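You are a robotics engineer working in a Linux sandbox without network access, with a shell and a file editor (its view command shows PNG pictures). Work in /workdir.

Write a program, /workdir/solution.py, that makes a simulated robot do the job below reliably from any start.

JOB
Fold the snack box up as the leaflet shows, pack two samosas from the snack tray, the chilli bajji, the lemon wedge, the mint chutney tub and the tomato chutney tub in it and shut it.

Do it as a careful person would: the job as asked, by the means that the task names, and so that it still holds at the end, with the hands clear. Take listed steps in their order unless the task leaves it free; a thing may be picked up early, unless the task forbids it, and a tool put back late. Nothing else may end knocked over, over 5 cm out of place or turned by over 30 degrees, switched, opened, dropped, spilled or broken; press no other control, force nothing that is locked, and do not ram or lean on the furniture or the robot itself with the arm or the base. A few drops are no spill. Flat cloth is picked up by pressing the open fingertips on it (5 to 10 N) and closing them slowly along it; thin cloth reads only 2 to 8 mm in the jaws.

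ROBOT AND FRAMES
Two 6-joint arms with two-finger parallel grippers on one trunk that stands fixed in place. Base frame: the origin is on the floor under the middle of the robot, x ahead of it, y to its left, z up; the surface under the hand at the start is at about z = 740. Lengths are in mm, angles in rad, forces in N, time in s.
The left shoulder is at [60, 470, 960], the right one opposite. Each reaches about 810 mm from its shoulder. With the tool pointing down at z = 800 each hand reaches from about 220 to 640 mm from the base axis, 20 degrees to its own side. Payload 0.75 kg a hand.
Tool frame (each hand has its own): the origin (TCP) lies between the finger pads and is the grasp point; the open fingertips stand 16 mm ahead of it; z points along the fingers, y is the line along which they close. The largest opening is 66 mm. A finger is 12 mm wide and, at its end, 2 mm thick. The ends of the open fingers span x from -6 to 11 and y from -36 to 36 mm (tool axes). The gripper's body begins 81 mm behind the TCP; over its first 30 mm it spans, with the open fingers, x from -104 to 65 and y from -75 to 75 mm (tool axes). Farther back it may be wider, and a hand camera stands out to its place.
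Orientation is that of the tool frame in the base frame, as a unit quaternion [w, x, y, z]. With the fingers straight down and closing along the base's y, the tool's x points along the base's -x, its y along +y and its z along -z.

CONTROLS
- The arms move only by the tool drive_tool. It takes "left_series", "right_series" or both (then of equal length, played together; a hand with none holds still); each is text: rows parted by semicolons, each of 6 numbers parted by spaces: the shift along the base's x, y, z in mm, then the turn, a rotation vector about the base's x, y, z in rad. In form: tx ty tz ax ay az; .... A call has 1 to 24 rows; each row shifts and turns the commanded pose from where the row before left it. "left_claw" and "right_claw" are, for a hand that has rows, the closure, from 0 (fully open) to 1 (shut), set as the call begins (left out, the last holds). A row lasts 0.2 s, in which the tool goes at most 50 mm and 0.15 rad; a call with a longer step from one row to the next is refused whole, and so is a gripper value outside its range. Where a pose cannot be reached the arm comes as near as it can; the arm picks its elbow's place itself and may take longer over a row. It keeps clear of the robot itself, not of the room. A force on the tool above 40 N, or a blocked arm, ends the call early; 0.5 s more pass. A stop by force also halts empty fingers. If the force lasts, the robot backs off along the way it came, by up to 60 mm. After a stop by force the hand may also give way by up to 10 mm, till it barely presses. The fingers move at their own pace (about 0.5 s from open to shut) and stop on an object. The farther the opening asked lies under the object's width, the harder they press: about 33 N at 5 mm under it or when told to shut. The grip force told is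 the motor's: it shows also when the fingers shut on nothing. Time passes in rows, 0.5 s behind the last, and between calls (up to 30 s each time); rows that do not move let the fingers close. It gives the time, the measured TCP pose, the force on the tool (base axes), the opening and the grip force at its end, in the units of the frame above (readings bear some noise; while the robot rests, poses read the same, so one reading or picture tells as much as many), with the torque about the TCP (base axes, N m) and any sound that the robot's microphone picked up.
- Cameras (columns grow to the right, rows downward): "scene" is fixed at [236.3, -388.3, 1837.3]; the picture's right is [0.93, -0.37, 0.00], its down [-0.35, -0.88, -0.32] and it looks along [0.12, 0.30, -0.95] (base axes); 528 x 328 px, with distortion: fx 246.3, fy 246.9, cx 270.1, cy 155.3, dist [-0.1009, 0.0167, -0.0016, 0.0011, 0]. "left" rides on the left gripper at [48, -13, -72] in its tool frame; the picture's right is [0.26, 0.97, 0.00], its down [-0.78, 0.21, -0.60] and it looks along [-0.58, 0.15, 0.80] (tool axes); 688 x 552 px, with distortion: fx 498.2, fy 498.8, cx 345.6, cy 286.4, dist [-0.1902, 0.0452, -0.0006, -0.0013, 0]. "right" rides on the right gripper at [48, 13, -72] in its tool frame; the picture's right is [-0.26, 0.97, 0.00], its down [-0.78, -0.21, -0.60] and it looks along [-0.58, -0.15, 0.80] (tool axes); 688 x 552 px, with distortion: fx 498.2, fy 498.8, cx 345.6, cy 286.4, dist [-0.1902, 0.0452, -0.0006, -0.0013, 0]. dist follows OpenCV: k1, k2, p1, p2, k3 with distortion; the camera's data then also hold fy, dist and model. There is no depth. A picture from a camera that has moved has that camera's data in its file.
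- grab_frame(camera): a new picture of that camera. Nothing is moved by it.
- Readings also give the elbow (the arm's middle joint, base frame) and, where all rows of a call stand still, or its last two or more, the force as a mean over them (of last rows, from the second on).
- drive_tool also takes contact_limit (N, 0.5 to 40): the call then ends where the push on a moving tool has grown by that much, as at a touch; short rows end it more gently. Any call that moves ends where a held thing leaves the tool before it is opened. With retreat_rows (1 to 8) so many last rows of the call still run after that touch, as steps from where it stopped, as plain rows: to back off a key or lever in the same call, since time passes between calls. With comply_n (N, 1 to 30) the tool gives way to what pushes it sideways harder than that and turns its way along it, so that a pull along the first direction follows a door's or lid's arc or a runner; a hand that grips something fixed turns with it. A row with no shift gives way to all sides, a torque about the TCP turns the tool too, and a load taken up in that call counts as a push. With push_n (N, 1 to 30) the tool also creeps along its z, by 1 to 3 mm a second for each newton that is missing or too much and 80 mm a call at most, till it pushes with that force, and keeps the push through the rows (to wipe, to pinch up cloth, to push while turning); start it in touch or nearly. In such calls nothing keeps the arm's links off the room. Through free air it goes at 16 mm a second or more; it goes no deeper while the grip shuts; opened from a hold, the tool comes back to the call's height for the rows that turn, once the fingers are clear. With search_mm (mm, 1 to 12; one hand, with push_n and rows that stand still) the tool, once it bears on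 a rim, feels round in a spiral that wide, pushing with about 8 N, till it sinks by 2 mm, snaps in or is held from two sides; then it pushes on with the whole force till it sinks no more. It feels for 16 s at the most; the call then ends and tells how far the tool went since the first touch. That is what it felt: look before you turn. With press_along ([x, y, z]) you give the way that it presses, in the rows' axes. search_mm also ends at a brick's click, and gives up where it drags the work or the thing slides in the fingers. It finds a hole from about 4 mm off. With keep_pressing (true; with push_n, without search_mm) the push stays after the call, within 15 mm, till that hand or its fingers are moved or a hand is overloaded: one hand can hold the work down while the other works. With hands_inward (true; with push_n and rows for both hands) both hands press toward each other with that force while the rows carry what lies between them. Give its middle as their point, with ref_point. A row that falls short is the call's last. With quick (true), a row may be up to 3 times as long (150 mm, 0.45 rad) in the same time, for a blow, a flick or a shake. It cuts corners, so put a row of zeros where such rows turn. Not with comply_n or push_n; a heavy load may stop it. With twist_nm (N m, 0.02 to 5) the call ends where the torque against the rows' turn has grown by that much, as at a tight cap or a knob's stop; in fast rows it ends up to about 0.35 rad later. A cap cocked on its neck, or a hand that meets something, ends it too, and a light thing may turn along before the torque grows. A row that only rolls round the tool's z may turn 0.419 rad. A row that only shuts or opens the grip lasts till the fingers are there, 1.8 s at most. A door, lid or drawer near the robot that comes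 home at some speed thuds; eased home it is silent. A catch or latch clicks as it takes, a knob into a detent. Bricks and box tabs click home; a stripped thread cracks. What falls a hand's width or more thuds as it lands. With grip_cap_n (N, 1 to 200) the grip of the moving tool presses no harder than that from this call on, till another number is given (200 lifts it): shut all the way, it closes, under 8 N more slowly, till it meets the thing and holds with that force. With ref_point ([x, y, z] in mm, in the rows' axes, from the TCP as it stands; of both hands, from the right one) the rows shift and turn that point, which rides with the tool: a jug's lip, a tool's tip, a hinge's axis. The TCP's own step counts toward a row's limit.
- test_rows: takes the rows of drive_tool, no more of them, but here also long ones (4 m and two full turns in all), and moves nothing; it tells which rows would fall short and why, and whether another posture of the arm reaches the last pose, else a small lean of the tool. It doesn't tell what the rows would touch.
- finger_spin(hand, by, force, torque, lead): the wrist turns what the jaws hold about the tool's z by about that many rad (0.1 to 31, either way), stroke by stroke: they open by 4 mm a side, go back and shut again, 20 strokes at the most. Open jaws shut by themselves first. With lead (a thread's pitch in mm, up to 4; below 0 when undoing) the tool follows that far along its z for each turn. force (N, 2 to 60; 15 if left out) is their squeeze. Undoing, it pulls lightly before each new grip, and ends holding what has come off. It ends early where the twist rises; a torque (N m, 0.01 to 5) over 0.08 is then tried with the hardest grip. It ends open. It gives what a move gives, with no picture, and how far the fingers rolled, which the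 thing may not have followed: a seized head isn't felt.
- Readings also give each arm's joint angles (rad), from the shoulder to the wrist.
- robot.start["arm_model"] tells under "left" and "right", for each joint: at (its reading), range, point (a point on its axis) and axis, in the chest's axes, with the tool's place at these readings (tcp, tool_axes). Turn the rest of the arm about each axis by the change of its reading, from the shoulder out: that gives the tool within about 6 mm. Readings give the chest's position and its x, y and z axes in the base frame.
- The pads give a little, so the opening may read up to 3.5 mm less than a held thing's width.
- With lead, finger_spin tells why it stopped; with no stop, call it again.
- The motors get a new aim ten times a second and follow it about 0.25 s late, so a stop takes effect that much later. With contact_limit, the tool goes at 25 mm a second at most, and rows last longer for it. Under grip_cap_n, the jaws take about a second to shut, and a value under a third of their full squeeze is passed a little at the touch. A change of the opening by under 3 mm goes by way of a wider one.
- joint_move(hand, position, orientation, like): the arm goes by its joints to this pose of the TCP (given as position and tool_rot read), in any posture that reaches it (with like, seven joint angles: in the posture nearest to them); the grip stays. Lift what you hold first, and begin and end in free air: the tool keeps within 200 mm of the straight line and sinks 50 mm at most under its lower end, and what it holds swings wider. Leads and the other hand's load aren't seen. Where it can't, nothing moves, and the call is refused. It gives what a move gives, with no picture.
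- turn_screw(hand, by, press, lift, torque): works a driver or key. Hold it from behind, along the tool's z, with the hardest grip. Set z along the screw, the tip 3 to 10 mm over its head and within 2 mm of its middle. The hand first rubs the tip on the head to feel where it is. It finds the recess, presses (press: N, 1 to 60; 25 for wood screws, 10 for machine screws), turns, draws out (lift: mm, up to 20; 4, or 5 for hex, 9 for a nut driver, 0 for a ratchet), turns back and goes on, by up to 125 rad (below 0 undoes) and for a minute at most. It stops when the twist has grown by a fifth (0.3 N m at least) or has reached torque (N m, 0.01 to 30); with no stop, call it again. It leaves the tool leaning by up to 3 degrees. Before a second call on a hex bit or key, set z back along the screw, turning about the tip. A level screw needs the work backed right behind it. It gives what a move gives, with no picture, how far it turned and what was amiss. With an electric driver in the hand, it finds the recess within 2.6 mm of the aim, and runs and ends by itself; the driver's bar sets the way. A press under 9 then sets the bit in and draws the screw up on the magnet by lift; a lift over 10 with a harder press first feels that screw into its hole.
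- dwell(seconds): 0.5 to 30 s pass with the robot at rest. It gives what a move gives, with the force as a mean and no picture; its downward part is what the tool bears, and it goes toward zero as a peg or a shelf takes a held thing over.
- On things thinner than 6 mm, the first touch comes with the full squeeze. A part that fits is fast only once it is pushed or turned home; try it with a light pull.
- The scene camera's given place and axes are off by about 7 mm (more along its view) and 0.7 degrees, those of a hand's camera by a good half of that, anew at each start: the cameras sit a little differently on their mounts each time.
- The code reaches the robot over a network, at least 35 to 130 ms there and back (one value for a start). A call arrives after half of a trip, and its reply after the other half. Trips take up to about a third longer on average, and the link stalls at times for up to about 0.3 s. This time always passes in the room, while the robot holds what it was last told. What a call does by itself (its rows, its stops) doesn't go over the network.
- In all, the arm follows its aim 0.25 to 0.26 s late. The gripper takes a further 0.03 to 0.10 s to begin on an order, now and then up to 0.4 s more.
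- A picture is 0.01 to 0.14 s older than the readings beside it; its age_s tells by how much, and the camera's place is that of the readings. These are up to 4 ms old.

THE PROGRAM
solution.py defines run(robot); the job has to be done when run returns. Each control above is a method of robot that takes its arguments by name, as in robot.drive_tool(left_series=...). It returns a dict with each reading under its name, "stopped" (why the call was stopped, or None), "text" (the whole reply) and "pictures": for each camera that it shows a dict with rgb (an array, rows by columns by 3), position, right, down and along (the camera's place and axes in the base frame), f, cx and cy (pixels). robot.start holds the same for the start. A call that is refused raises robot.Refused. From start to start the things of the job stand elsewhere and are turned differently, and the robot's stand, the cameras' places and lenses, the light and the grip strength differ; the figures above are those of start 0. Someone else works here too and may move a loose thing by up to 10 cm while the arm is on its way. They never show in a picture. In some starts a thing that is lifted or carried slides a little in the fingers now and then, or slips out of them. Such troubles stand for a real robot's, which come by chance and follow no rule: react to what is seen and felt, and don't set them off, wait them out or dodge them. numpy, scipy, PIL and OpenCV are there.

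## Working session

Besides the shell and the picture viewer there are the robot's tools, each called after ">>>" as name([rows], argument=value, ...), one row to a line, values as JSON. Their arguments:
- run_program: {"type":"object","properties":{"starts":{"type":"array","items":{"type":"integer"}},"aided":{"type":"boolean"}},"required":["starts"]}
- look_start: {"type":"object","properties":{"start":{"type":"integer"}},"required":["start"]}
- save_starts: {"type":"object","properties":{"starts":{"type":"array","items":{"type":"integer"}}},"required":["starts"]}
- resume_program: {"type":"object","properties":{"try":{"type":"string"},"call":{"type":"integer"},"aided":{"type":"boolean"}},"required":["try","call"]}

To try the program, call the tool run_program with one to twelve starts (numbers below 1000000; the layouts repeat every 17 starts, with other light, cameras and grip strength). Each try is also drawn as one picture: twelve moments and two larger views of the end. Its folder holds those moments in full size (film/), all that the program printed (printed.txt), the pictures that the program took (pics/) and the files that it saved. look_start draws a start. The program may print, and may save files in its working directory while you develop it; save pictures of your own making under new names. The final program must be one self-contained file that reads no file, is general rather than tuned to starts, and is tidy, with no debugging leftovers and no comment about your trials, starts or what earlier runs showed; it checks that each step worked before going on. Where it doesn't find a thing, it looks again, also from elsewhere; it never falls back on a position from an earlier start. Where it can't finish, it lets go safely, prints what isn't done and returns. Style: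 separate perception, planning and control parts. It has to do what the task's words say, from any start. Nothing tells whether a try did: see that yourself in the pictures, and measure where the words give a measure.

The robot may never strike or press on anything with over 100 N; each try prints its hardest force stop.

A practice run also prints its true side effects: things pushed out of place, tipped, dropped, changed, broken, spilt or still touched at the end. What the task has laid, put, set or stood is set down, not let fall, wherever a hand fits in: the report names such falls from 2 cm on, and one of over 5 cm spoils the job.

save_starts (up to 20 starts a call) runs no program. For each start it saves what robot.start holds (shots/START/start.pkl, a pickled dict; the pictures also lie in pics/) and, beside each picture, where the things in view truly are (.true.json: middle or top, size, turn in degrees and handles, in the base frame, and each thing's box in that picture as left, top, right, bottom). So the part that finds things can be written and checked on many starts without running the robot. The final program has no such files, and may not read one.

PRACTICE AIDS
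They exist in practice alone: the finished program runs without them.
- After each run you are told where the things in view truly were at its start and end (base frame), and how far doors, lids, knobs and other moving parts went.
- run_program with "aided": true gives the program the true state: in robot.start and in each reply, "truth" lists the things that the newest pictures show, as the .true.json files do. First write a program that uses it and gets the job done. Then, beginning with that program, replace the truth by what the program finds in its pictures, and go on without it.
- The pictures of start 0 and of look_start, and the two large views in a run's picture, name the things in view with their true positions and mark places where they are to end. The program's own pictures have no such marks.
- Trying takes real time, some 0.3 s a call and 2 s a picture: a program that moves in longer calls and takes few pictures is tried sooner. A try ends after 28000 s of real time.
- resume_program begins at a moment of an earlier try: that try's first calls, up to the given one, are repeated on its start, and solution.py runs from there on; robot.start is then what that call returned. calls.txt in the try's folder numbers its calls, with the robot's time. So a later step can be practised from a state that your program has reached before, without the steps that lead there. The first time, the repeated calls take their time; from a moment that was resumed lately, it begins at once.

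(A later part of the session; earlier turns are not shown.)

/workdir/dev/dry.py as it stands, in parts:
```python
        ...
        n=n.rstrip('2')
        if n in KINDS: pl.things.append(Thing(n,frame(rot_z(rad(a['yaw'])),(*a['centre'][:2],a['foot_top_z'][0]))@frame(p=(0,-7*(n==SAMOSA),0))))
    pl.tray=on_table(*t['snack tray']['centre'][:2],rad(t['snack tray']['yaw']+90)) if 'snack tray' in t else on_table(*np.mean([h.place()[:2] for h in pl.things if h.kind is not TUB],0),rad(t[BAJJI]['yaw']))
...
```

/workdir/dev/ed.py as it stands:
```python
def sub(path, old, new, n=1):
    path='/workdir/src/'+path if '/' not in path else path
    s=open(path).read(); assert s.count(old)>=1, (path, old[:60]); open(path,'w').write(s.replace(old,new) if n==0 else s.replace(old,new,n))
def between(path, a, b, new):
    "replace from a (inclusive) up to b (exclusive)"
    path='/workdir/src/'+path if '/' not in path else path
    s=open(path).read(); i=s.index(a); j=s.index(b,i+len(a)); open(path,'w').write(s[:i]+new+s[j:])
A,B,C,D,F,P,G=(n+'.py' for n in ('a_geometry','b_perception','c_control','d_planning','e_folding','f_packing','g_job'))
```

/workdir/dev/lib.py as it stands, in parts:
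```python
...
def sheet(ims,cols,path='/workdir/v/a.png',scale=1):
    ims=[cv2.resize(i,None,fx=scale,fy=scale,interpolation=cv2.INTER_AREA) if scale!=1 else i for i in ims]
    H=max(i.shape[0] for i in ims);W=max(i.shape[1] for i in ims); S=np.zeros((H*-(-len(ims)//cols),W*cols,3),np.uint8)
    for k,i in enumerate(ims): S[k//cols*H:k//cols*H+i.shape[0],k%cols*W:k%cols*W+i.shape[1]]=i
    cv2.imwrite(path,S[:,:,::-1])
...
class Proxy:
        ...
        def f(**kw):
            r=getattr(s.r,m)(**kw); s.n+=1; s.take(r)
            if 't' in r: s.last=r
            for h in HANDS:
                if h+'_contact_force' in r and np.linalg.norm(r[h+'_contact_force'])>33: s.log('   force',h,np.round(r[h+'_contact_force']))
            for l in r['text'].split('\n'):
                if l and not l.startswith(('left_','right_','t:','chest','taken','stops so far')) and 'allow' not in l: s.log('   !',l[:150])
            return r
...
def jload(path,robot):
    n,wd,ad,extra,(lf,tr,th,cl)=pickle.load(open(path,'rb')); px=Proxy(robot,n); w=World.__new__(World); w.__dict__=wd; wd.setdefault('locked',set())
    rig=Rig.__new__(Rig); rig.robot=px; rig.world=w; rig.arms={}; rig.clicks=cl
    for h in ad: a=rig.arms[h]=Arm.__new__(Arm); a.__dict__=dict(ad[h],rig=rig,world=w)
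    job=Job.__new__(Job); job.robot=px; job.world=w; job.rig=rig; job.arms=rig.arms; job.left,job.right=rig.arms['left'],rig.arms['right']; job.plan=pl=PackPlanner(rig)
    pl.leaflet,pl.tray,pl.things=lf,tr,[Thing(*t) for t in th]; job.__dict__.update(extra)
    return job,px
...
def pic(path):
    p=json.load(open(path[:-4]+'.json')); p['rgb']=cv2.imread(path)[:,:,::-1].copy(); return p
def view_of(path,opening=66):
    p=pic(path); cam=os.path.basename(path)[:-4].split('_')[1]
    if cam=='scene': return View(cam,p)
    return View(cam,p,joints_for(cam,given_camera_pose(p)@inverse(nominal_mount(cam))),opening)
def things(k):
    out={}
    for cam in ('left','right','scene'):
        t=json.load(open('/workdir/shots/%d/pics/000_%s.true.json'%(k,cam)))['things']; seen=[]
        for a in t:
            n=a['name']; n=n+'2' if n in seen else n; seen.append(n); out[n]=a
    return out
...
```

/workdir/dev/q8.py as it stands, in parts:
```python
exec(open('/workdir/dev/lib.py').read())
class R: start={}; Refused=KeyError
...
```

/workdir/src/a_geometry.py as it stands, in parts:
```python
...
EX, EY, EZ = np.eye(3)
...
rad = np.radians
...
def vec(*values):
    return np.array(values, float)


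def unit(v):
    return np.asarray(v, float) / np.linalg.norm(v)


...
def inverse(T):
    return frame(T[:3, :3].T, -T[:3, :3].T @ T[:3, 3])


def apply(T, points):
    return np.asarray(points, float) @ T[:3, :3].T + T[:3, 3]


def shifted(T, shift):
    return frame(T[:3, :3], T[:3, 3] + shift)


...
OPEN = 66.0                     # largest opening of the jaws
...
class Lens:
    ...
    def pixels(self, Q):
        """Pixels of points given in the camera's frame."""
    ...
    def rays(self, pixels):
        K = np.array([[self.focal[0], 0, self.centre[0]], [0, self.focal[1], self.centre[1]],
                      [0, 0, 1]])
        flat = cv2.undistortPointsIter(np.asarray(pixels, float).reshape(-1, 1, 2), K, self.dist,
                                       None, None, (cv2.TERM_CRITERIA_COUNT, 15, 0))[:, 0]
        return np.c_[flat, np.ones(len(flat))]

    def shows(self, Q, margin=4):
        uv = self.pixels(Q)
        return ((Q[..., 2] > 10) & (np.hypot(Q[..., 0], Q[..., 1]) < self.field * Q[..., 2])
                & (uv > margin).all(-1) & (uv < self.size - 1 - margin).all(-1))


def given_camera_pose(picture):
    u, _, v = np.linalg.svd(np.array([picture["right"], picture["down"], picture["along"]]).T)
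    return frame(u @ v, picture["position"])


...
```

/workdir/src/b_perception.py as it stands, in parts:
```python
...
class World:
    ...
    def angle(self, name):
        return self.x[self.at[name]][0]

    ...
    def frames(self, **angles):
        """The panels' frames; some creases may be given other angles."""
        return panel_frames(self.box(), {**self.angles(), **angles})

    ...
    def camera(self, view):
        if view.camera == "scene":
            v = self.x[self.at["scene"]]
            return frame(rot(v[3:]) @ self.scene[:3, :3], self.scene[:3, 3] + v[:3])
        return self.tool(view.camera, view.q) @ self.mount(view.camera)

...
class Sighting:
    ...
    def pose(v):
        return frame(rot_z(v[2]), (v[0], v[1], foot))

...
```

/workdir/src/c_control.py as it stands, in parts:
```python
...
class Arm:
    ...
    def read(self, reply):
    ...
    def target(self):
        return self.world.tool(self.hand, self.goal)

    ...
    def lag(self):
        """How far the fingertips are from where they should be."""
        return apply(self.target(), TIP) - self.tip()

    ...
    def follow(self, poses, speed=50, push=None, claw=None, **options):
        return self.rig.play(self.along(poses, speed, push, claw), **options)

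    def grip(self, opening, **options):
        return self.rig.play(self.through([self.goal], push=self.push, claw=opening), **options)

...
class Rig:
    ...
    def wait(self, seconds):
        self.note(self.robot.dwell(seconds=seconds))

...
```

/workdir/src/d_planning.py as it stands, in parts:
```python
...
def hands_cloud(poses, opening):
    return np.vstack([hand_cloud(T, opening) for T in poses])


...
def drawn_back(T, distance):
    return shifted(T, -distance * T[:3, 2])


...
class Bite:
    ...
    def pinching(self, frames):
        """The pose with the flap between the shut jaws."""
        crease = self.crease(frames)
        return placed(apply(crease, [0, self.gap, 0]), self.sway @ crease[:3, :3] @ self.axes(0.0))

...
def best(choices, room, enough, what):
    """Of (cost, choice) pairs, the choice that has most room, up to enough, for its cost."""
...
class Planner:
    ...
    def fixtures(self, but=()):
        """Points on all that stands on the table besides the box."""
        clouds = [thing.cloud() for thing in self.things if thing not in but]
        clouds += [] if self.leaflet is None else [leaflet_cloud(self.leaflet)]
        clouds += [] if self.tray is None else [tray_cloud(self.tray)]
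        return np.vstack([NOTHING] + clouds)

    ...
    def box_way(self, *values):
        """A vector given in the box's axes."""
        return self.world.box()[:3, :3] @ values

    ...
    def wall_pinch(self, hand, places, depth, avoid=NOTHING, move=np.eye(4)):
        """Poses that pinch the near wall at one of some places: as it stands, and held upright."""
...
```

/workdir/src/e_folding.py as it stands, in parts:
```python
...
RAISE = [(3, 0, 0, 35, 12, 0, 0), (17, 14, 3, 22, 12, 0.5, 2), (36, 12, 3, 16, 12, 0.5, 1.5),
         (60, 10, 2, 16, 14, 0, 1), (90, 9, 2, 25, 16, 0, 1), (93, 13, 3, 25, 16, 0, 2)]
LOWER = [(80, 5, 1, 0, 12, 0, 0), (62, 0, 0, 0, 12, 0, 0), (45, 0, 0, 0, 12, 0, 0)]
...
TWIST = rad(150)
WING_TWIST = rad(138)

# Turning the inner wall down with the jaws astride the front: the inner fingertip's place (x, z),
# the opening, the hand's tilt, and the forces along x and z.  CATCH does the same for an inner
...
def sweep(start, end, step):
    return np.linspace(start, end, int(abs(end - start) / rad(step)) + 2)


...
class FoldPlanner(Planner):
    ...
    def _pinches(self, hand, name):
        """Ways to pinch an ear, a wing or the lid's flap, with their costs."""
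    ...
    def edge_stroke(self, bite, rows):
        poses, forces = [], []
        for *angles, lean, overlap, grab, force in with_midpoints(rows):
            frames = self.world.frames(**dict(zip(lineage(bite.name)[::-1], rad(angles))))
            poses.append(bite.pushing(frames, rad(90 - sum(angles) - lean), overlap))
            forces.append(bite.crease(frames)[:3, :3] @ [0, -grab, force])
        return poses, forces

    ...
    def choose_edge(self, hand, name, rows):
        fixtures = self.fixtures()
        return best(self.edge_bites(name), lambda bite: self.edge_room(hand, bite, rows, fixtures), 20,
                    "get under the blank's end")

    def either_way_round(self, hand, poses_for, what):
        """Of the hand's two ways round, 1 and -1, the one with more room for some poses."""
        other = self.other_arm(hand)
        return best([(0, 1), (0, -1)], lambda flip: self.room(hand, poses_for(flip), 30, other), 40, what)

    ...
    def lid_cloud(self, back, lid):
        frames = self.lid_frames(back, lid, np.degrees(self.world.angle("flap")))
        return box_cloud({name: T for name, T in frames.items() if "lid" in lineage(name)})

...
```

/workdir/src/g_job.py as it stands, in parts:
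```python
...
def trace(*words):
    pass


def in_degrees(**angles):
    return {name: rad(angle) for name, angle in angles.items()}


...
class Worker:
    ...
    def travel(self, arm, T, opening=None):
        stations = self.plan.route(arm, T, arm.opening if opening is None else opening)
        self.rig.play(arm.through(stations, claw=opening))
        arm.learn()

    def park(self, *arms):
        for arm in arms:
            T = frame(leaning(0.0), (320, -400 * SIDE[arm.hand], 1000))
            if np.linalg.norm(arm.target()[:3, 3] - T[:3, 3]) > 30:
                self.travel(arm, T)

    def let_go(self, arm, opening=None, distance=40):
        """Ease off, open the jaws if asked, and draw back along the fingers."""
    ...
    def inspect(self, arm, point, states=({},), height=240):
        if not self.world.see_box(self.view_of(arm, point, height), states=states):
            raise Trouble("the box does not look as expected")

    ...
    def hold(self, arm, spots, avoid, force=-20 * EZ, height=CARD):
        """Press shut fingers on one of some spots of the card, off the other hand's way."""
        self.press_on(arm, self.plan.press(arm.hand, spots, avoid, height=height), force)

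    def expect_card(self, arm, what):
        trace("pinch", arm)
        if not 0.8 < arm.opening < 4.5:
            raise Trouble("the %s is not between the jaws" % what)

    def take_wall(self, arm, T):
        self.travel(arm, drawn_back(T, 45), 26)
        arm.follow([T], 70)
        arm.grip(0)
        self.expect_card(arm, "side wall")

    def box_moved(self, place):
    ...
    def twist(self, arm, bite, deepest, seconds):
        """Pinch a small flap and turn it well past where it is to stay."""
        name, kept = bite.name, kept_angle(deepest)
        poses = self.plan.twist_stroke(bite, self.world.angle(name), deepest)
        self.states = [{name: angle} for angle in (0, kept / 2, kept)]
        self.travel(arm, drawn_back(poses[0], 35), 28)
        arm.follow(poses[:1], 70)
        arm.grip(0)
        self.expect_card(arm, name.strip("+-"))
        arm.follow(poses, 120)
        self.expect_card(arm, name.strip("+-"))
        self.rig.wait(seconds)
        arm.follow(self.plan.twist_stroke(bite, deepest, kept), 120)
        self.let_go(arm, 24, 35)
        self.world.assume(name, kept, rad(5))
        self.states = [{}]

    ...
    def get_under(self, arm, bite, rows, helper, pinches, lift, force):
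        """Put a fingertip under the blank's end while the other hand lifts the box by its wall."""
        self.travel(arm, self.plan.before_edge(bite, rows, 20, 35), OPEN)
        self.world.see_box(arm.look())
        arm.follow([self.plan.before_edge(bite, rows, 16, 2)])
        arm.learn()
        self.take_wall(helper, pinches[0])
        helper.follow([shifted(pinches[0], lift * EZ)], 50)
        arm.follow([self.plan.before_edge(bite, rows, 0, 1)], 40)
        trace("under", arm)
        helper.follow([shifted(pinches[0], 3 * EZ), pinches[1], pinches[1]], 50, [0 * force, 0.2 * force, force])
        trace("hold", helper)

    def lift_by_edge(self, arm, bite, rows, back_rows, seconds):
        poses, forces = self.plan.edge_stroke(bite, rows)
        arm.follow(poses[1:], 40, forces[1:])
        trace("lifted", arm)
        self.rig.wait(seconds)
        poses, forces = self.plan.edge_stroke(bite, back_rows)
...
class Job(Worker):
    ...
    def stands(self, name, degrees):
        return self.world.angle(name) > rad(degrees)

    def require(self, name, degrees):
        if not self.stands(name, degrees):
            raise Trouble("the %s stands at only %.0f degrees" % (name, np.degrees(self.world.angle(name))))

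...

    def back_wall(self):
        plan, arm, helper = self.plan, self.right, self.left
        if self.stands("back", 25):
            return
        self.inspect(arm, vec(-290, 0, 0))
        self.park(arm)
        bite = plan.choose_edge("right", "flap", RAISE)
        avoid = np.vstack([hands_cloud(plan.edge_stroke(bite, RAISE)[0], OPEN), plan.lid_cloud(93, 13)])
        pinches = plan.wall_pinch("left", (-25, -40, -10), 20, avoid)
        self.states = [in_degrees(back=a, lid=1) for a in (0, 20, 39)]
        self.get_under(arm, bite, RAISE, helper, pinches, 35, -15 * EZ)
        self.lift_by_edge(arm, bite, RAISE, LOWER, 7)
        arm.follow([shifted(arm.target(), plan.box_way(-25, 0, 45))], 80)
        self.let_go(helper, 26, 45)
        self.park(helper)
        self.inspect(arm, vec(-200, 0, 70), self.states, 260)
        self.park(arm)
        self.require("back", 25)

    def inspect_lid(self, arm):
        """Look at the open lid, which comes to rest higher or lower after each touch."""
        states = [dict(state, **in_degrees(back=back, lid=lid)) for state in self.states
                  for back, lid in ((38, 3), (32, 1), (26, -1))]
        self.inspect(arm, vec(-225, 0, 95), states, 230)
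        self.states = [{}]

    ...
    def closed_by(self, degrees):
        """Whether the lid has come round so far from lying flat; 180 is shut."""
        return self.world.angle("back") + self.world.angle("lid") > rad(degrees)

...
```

```bash
cd /workdir && python - <<'E'
exec(open('dev/ed.py').read())
sub(F,'''    def either_way_round(''','''    def pull_stroke(self, bite, start, end):
        """Turn the back wall by the lid's flap, pulling so that the lid's own crease stays straight."""
        stances = [self.world.frames(back=angle) for angle in sweep(start, end, 8)]
        return [bite.pinching(f) for f in stances], [f["lid"][:3, :3] @ [-6, 0, 1.5] for f in stances]

    def choose_pull(self, hand):
        def room(bite):
            poses = self.pull_stroke(bite, self.world.angle("back"), PULL_ANGLE)[0]
            return self.room(hand, [drawn_back(poses[0], 45)] + poses, 10, self.fixtures())

        return best(self._pinches(hand, "flap"), room, 20, "pull the back wall up")

    def either_way_round(''')
sub(F,'''WING_TWIST = rad(138)
''','''WING_TWIST = rad(138)
PULL_ANGLE = rad(95)
''')
sub(G,'''    def take_wall(self, arm, T):
        self.travel(arm, drawn_back(T, 45), 26)
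        arm.follow([T], 70)
        arm.grip(0)
        self.expect_card(arm, "side wall")
''','''    def take_card(self, arm, T, what="side wall", distance=45):
        self.travel(arm, drawn_back(T, distance), 27)
        arm.follow([T], 70)
        arm.grip(0)
        self.expect_card(arm, what)
''')
sub(G,'take_wall(','take_card(',0)
sub(G,'''        self.travel(arm, drawn_back(poses[0], 35), 28)
        arm.follow(poses[:1], 70)
        arm.grip(0)
        self.expect_card(arm, name.strip("+-"))
        arm.follow(poses, 120)''','''        self.take_card(arm, poses[0], name.strip("+-"), 35)
        arm.follow(poses, 120)''')
sub(G,'''        trace("hold", helper)

    def lift_by_edge''','''        trace("hold", helper)
        for _ in range(2):
            if helper.lag()[2] > 4:                     # the wall has slid in the jaws
                helper.follow([helper.pose()], push=force)
                trace("hold again", helper)

    def lift_by_edge''')
between(G,'''    def back_wall(self):''','''    def inspect_lid(''','''    def lift_back_wall(self):
        plan, arm, helper = self.plan, self.right, self.left
        bite = plan.choose_edge("right", "flap", RAISE)
        avoid = np.vstack([hands_cloud(plan.edge_stroke(bite, RAISE)[0], OPEN), plan.lid_cloud(93, 13)])
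        self.get_under(arm, bite, RAISE, helper, plan.wall_pinch("left", (-25, -40, -10), 20, avoid), 35, -15 * EZ)
        self.lift_by_edge(arm, bite, RAISE, LOWER, 7)
        arm.follow([shifted(arm.target(), plan.box_way(-25, 0, 45))], 80)
        self.let_go(helper, 26, 45)

    def pull_back_wall(self):
        """For a lid whose own crease has given way instead of the back wall's."""
        plan, arm, helper = self.plan, self.right, self.left
        bite = plan.choose_pull("right")
        poses, forces = plan.pull_stroke(bite, self.world.angle("back"), PULL_ANGLE)
        avoid = np.vstack([hands_cloud(poses[::2], 28), plan.lid_cloud(95, np.degrees(self.world.angle("lid")) + 5)])
        self.hold(helper, [(-20, 0), (0, 0), (30, 0)], avoid, -26 * EZ)
        self.take_card(arm, poses[0], "flap")
        arm.follow(poses, 70, forces)
        trace("pulled", arm, "snap")
        self.expect_card(arm, "flap")
        self.rig.wait(7)
        arm.follow(plan.pull_stroke(bite, PULL_ANGLE, rad(35))[0], 90)
        self.let_go(arm, 27, 45)
        self.let_go(helper, distance=60)

    def back_wall(self):
        arm = self.right
        if self.stands("back", 25):
            return
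        self.inspect(arm, vec(-290, 0, 0), height=280)
        self.park(arm)
        self.states = [in_degrees(back=a, lid=b) for a, b in ((0, 1), (7, 15), (20, 1), (30, 15), (39, 1))]
        if self.closed_by(17):
            self.pull_back_wall()
        else:
            self.lift_back_wall()
        self.park(self.left)
        self.inspect(arm, vec(-200, 0, 70), self.states, 260)
        self.park(arm)
        self.require("back", 25)

''')
sub(G,'''        states = [dict(state, **in_degrees(back=back, lid=lid)) for state in self.states
                  for back, lid in ((38, 3), (32, 1), (26, -1))]''','''        kept = max(self.world.angle("lid") - rad(3), 0)
        states = [dict(state, back=rad(back), lid=rad(lid) + kept) for state in self.states
                  for back, lid in ((38, 3), (32, 1), (26, -1))]''')
E
grep -n "def see_box" -A62 src/b_perception.py | head -150
```

```text
360:    def see_box(self, *views, states=({},)):
361-        """Update from pictures; of several states of the creases, take on the one they bear out.
362-
363-        Tells whether the pictures agree with the model.
364-        """
365-        for view in views:
366-            if view.camera != "scene":
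367-                self._arm_moved(view)
368-        x0, P0, tried = self.x, self.P, []
369-        for state in states:
370-            self.x, self.P = x0.copy(), P0.copy()
371-            for name, angle in state.items():
372-                self.assume(name, angle, rad(5))
373-            sightings = [self._fit_box(view) for view in views]
374-            score = sum(one.support() for one in sightings) - sum(map(self._misplaced, views)) / 60
375-            tried.append((score, sightings, self.x, self.P))
376-        _, sightings, self.x, self.P = max(tried, key=lambda one: one[0])
377-        for view, sighting in zip(views, sightings):  # trace
378-            trace("look", view, sighting)
379-        return not any(sighting.fails() for sighting in sightings)
380-
381-    def _misplaced(self, view):
382-        """The area, in square mm, in which the model and the picture differ on what is card."""
383-        C, step = self.camera(view), 8
384-        pixels = np.mgrid[4:view.lens.size[0]:step, 4:view.lens.size[1]:step].reshape(2, -1).T
385-        pixels = pixels[sample(view.hidden | self.covered(view), pixels, 0) == 0]
386-        on_card = np.isfinite(ray_hits(self.frames(), C[:3, 3], view.lens.rays(pixels) @ C[:3, :3].T).min(0))
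387-        tan = sample(view.tan, pixels, 0)
388-        looks_card = tan > np.median(tan[on_card] if on_card.any() else tan) - 0.17
389-        return (on_card != looks_card).sum() * (step * (C[2, 3] - TABLE_Z) / view.lens.focal[0]) ** 2
390-
391-    def _fit_box(self, view):
392-        """Fit the box's edges, unless they disagree with the model; gives a Sighting."""
393-        hidden = view.hidden | self.covered(view)
394-
395-        def measure(P0, reach):
396-            frames = self.frames()
397-            e = self._box_edges(view, frames)
398-            if e is None:
399-                return None
400-            J = (self._camera_jacobian(view, e["points"], e["gradient"])
401-                 + self._box_jacobian(frames, e["panels"], e["points"], e["gradient"]))
402-            offsets = np.arange(-reach, reach + 1)
403-            line = e["uv"][:, None] + offsets[None, :, None] * e["normal"][:, None]
404-            free = (sample(hidden, line, 0) == 0) & (line > 1).all(2) & (line < view.lens.size - 2).all(2)
405-            tan_drop = -np.gradient(sample(view.tan, line), axis=1) / 0.06
406-            light_step = abs(np.gradient(sample(view.light, line), axis=1)) / 0.05
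407-            response = np.where(e["on_card"][:, None], light_step * (reach <= 6), tan_drop)
408-            expected = np.sqrt(((J @ P0) * J).sum(1))
409-            response *= free & (abs(offsets) <= 3.5 * expected[:, None] + 4)
410-            places, heights = strongest_steps(response, 3)
411-            e.update(J=J, places=places, heights=np.clip(heights - 0.4, 0, 1),
412-                     weight=e["weight"] * np.where(e["on_card"], 0.3, 1),
413-                     clear=free[:, max(0, reach - 3):reach + 4].all(1))
414-            return e
415-
416-        x0, P0, tried = self.x.copy(), self.P.copy(), []
417-        doubt = np.zeros(len(x0))
418-        doubt[self.at["box"]] = self.spread("box") + [2, 2, 0.008]
419-        for name in set(CREASES) - self.locked:
420-            doubt[self.at[name]] = min(self.spread(name)[0], rad(3))
421-        draws = np.random.default_rng(0).normal(size=(4, len(x0)))
422-        for widen, guess in [(0, 0.0), (2.5, 0.0)] + [(2.5, 1.5 * doubt * draw) for draw in draws]:
```

```bash
cd /workdir && python - <<'E'
exec(open('dev/ed.py').read())
sub(G,'self.inspect(arm, vec(-290, 0, 0), height=280)','self.inspect(arm, vec(-290, 0, 0))')
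exec(open('dev/lib.py').read())
sheet([pic('shots/3/pics/000_scene.png')['rgb']],1,scale=2.6)
for n,a in things(3).items():
    if 'now' not in a: print(n,{k:v for k,v in a.items() if k in('centre','size','yaw','foot_top_z')})
E
sed -n 175,247p src/a_geometry.py
```

```text
snack box {'centre': [429.0, -191.0, 741.0], 'size': [193.0, 193.0, 3.0], 'yaw': 29.0, 'foot_top_z': [740.0, 743.0]}
samosa {'centre': [325.0, 375.0, 762.0], 'size': [57.0, 52.0, 37.0], 'yaw': -99.0, 'foot_top_z': [744.0, 781.0]}
snack box inside {'size': [166.0, 156.0], 'yaw': 29.0}
samosa2 {'centre': [324.0, 443.0, 762.0], 'size': [57.0, 52.0, 37.0], 'yaw': -159.0, 'foot_top_z': [744.0, 781.0]}
chilli bajji {'centre': [395.0, 302.0, 756.0], 'size': [88.0, 28.0, 25.0], 'yaw': -69.0, 'foot_top_z': [744.0, 769.0]}
lemon wedge {'centre': [343.0, 276.0, 755.0], 'size': [56.0, 23.0, 23.0], 'yaw': -59.0, 'foot_top_z': [744.0, 767.0]}
mint chutney tub {'centre': [241.0, -328.0, 755.0], 'size': [50.0, 50.0, 31.0], 'yaw': 162.0, 'foot_top_z': [740.0, 771.0]}
tomato chutney tub {'centre': [362.0, -452.0, 755.0], 'size': [50.0, 50.0, 31.0], 'yaw': -133.0, 'foot_top_z': [740.0, 771.0]}
snack tray {'centre': [344.0, 352.0, 746.0], 'size': [140.0, 270.0, 12.0], 'yaw': -159.0, 'foot_top_z': [740.0, 752.0]}


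FINGER = vec((8.7, 0, 16), (8.7, 2, 16), (-1, 0, 16), (-1, 2, 16), (17, 4, -24), (17, 19.5, -24),
             (-21, 5.5, -40), (-21, 26, -40), (-30, 8, -62), (15, 30, -48))
CARRIAGE = block((-25, 25), (6, 32), (-72, -46))
PALM = [block((-19, 19), (-75, 75), (-95, -72)), block((-37, 31), (-40, 40), (-95, -72)),
        block((-65, 20), (-22, 22), (-135, -95)), block((-116, -65), (-24, 24), (-135, -93)),
        block((20, 65), (-24, 24), (-92, -66)), block((-32, 32), (-32, 32), (-225, -130))]
HULLS = [np.unique(ConvexHull(piece).equations.round(6), axis=0) for piece in [FINGER, CARRIAGE] + PALM]
Q_LOW = vec(-3.0, -1.75, 0.14, -2.9, 0.25, -3.0)
Q_HIGH = vec(3.0, 1.17, 3.0, 2.9, 2.1, 3.0)


def hand_corners(opening):
    jaw = np.vstack([FINGER, CARRIAGE]) + [0, opening / 2, 0]
    return np.vstack([jaw, jaw * [1, -1, 1]] + PALM)


def hand_distances(T, opening, points):
    """Least distances, a little short near corners and 40 at most, to the fingers and to the rest."""
    local = apply(inverse(T), points)
    local = local[(abs(local - [-25, 0, -105]) < [131, 115, 161]).all(1)]
    jaw = np.c_[local[:, 0], abs(local[:, 1]) - opening / 2, local[:, 2]]
    gaps = [(hull[:, :3] @ (jaw if i < 2 else local).T + hull[:, 3:]).max(0).min(initial=40.0)
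            for i, hull in enumerate(HULLS)]
    return gaps[0], min(gaps[1:])


def body_clearance(T, opening):
    """How far the hand stays from the space that the robot keeps free round its base and shoulders."""
    x, y, z = apply(T, hand_corners(opening)).T
    return min(np.maximum(x - 185, z - 828).min(), np.hypot(x - 60, abs(y) - 470).min() - 76)


# ---- cameras -------------------------------------------------------------------------

class Lens:
    def __init__(self, picture):
        self.focal = vec(picture["f"], picture.get("fy", picture["f"]))
        self.centre = vec(picture["cx"], picture["cy"])
        self.dist = np.asarray(picture.get("dist", np.zeros(5)), float)
        self.size = vec(*picture["rgb"].shape[1::-1])
        self.field = np.linalg.norm(self.rays([[0, 0], self.size])[:, :2], axis=1).max()

    def pixels(self, Q):
        """Pixels of points given in the camera's frame."""
        depth = np.maximum(Q[..., 2], 1e-3)
        x, y = Q[..., 0] / depth, Q[..., 1] / depth
        k1, k2, p1, p2, k3 = self.dist
        r2 = np.minimum(x * x + y * y, 2.5)
        scale = 1 + r2 * (k1 + r2 * (k2 + r2 * k3))
        u = x * scale + 2 * p1 * x * y + p2 * (r2 + 2 * x * x)
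        v = y * scale + 2 * p2 * x * y + p1 * (r2 + 2 * y * y)
        return np.stack([u, v], -1) * self.focal + self.centre

    def rays(self, pixels):
        K = np.array([[self.focal[0], 0, self.centre[0]], [0, self.focal[1], self.centre[1]],
                      [0, 0, 1]])
        flat = cv2.undistortPointsIter(np.asarray(pixels, float).reshape(-1, 1, 2), K, self.dist,
                                       None, None, (cv2.TERM_CRITERIA_COUNT, 15, 0))[:, 0]
        return np.c_[flat, np.ones(len(flat))]

    def shows(self, Q, margin=4):
        uv = self.pixels(Q)
        return ((Q[..., 2] > 10) & (np.hypot(Q[..., 0], Q[..., 1]) < self.field * Q[..., 2])
                & (uv > margin).all(-1) & (uv < self.size - 1 - margin).all(-1))


def given_camera_pose(picture):
    u, _, v = np.linalg.svd(np.array([picture["right"], picture["down"], picture["along"]]).T)
    return frame(u @ v, picture["position"])
```

View /workdir/v/a.png

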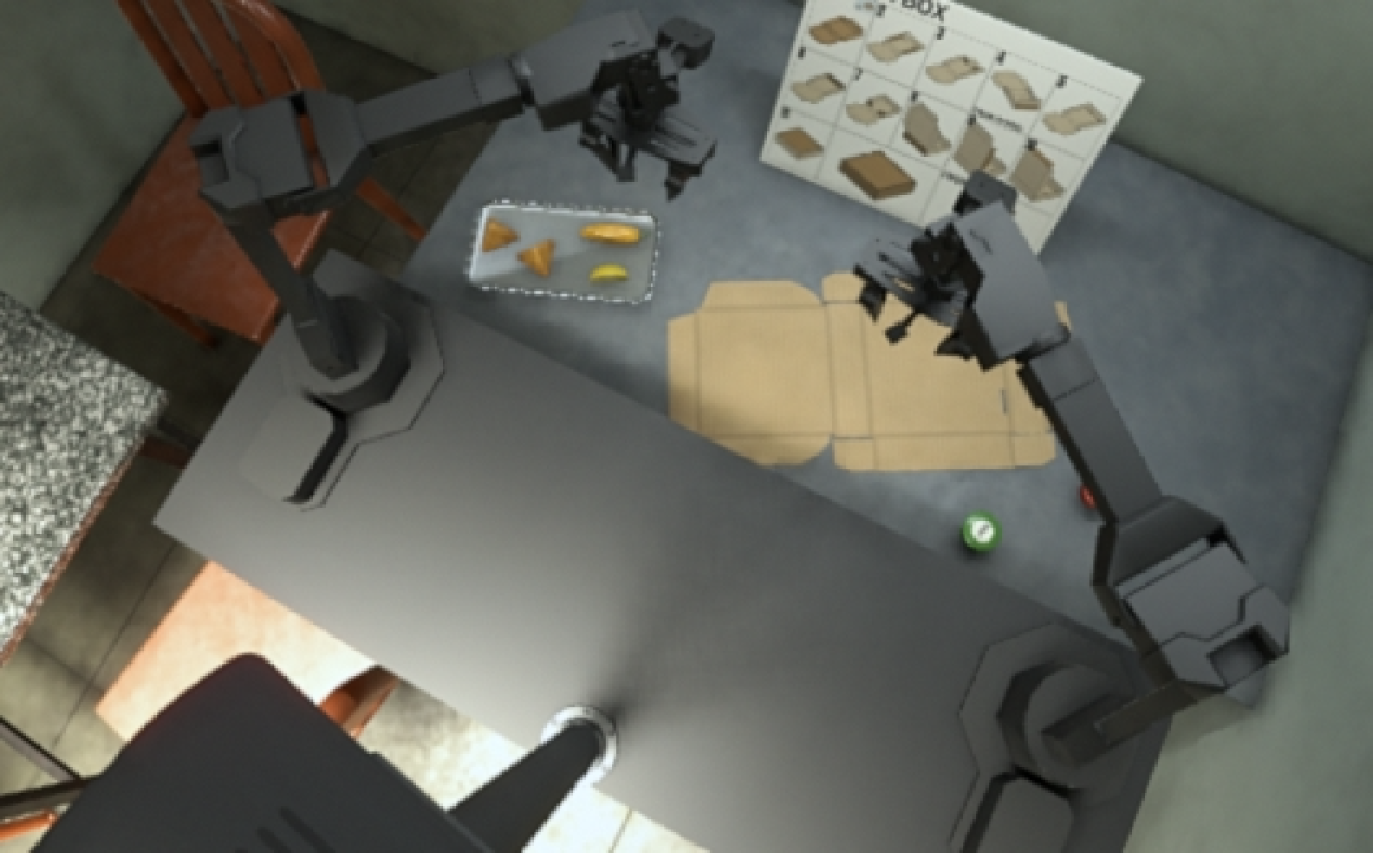

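```bash
cd /workdir && python - <<'E'
exec(open('dev/lib.py').read())
c=[]
for f in glob.glob('runs/067_start*/pics/*.json'):
    if 'true' in f or 'scene' in f: continue
    p=json.load(open(f)); p['rgb']=np.zeros((552,688,3)); L=Lens(p); C=given_camera_pose(p)
    pts=np.array([(x,y,z) for x in (100,170) for y in range(-400,401,40) for z in (740,820)],float)
    n=L.shows(apply(inverse(C),pts)).sum()
    if n>6: c.append((n*(C[0,3]-170)/(C[2,3]-740),n,f,C[:3,3]))
c.sort(key=lambda a:-a[0]); ims=[]
for s,n,f,pos in c[:40:7]:
    print(round(s,1),n,f,pos); p=pic(f[:-5]+'.png'); im=(255*(p['rgb']/255.)**0.55).astype(np.uint8).copy(); L=Lens(p); C=given_camera_pose(p)
    for x,z,col in ((170,740,(255,0,0)),(170,820,(0,255,0)),(100,740,(0,0,255))):
        Q=apply(inverse(C),np.array([(x,y,z) for y in range(-400,401,20)],float))
        for uv in L.pixels(Q[L.shows(Q)]): cv2.circle(im,tuple(uv.astype(int)),2,col,-1)
    ims.append(im)
sheet(ims,3,scale=.75)
E
```

```text
74.4 31 runs/067_start23/pics/518_left.json [606.7 333.4 922. ]
47.5 25 runs/067_start45/pics/013_right.json [ 416.4 -234.4  869.8]
40.4 32 runs/067_start41/pics/142_right.json [ 475.5 -258.5  982.2]
36.9 25 runs/067_start23/pics/013_right.json [ 357.4 -163.2  867.1]
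36.5 28 runs/067_start36/pics/102_left.json [479.6 238.  977.7]
35.3 53 runs/067_start39/pics/394_right.json [ 387.6 -317.4 1067.1]
```

View /workdir/v/a.png

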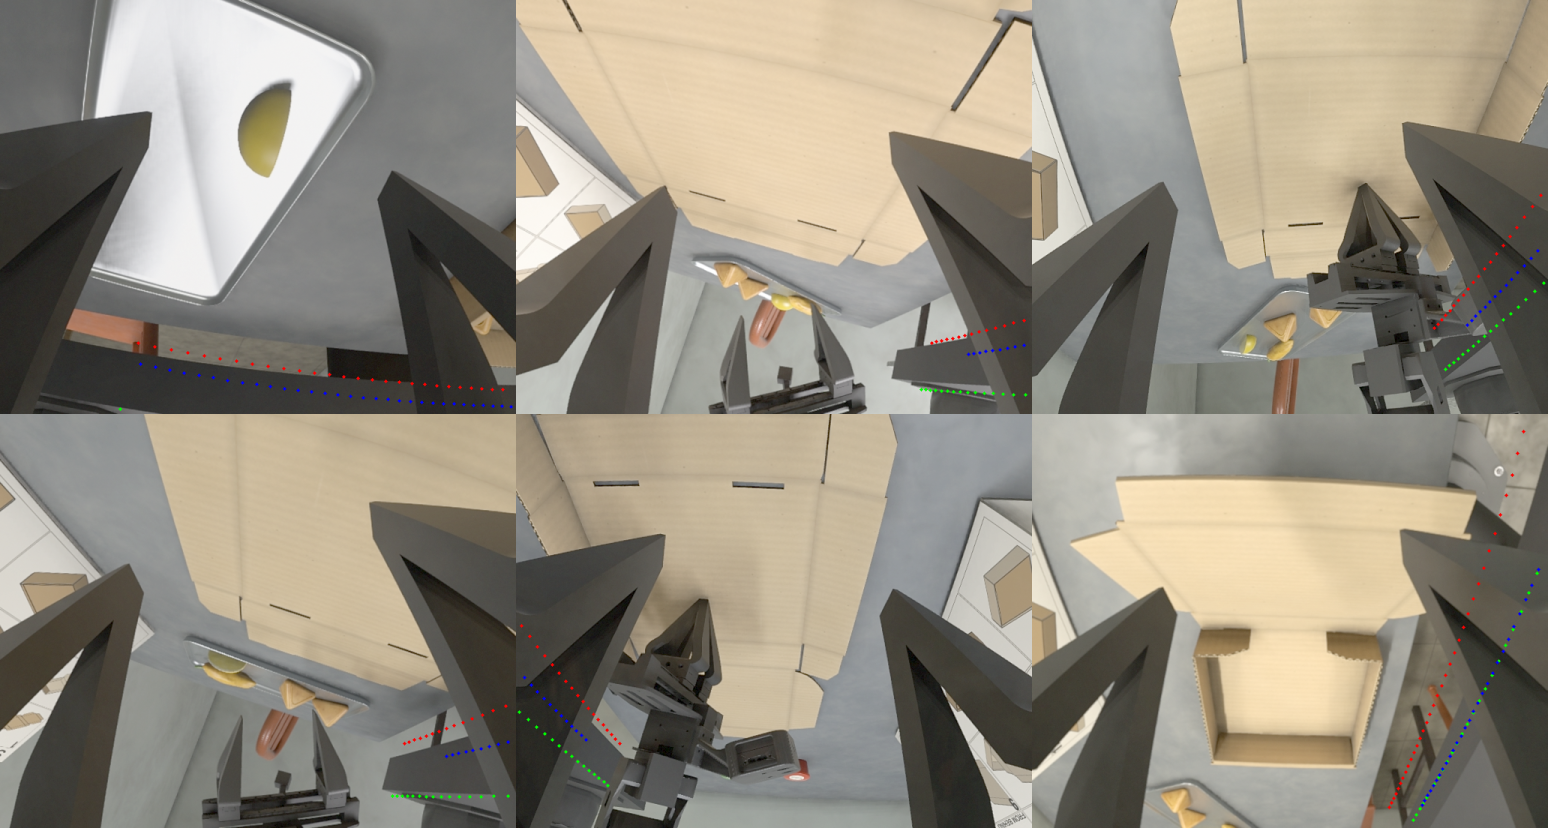

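```bash
cd /workdir && python - <<'E'
exec(open('dev/lib.py').read())
ims=[]
for f in ['runs/067_start23/pics/518_left','runs/067_start45/pics/013_right','runs/067_start23/pics/013_right','runs/067_start39/pics/394_right']:
    p=pic(f+'.png'); im=(255*(p['rgb']/255.)**0.5).astype(np.uint8).copy(); L=Lens(p); C=given_camera_pose(p); im=cv2.resize(im,None,fx=2,fy=2)
    for x,z,col in ((170,740,(255,0,0)),(170,760,(255,160,0)),(170,780,(255,255,0)),(170,800,(0,255,255)),(170,820,(0,255,0))):
        Q=apply(inverse(C),np.array([(x,y,z) for y in range(-600,601,25)],float))
        for uv in L.pixels(Q[L.shows(Q)]): cv2.circle(im,tuple((2*uv).astype(int)),2,col,-1)
    ims.append(im[704:,:760] if '518' in f else im[704:,616:])
sheet(ims,2)
E
```

```text
(no output)
```

View /workdir/v/a.png

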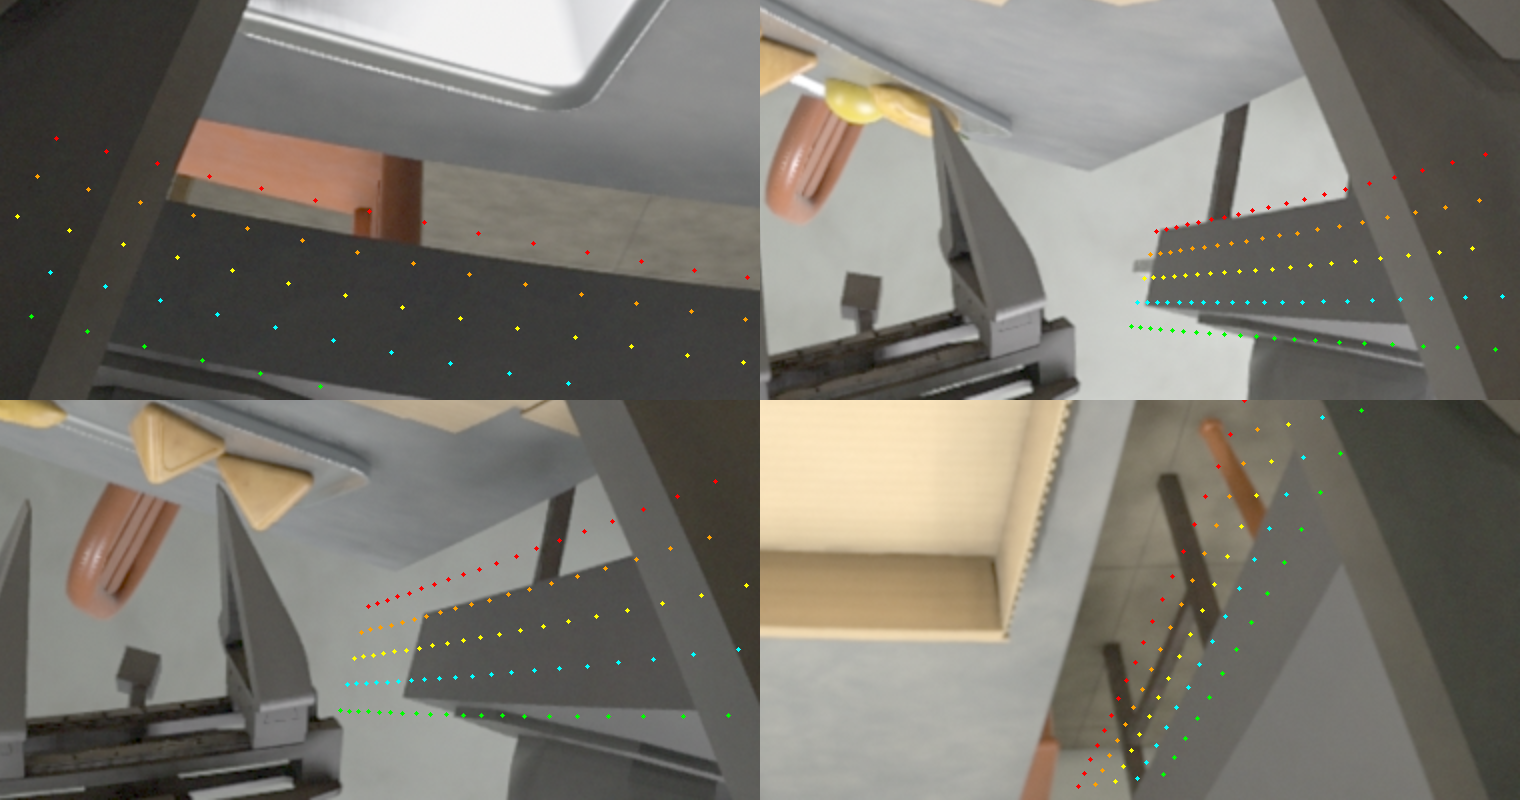

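```bash
cd /workdir && python - <<'E'
exec(open('dev/lib.py').read())
class R:
    Refused=KeyError; start={}
# lower / upper front edge pixels (sheet coords -> picture coords)
obs=[('067_start23','518_left','s14',0,0,0,[(200,205),(500,257),(750,288)],[(130,347),(350,392)]),
     ('067_start45','013_right','s02',760,0,616,[(1162,229),(1345,197)],[(1150,304),(1405,324)]),
     ('067_start23','013_right','s02',0,400,616,[(425,613),(632,555)],[(407,695),(695,711)]),
     ('067_start39','394_right','s10',760,400,616,[(1148,760),(1298,460)],[(1208,795),(1343,567)])]
rows={0:[],1:[]}
for run,name,s,ox,oy,cx,lo,hi in obs:
    job,px=jload('runs/%s/%s.pkl'%(run,s),R()); v=view_of('runs/%s/pics/%s.png'%(run,name)); C=job.world.camera(v)
    for k,pts in enumerate((lo,hi)):
        for u,w in pts:
            d=C[:3,:3]@v.lens.rays([((u-ox+cx)/2,(w-oy+704)/2)])[0]; n=unit([d[2],-d[0]]); rows[k].append(np.r_[n,n@C[[0,2],3]])
for k in rows:
    M=np.array(rows[k]); x=np.linalg.lstsq(M[:,:2],M[:,2],rcond=None)[0]; print(k,x,M[:,:2]@x-M[:,2])
E
rm -f dbg.txt
```

```text
0 [170.  769.2] [-2.9 -1.7 -0.3  5.7  2.8 -3.2 -0.3  1.8 -1.9]
1 [170.7 833.7] [-3.1 -3.8  5.2  1.4  0.2 -0.2 -0.1  0.5]
```

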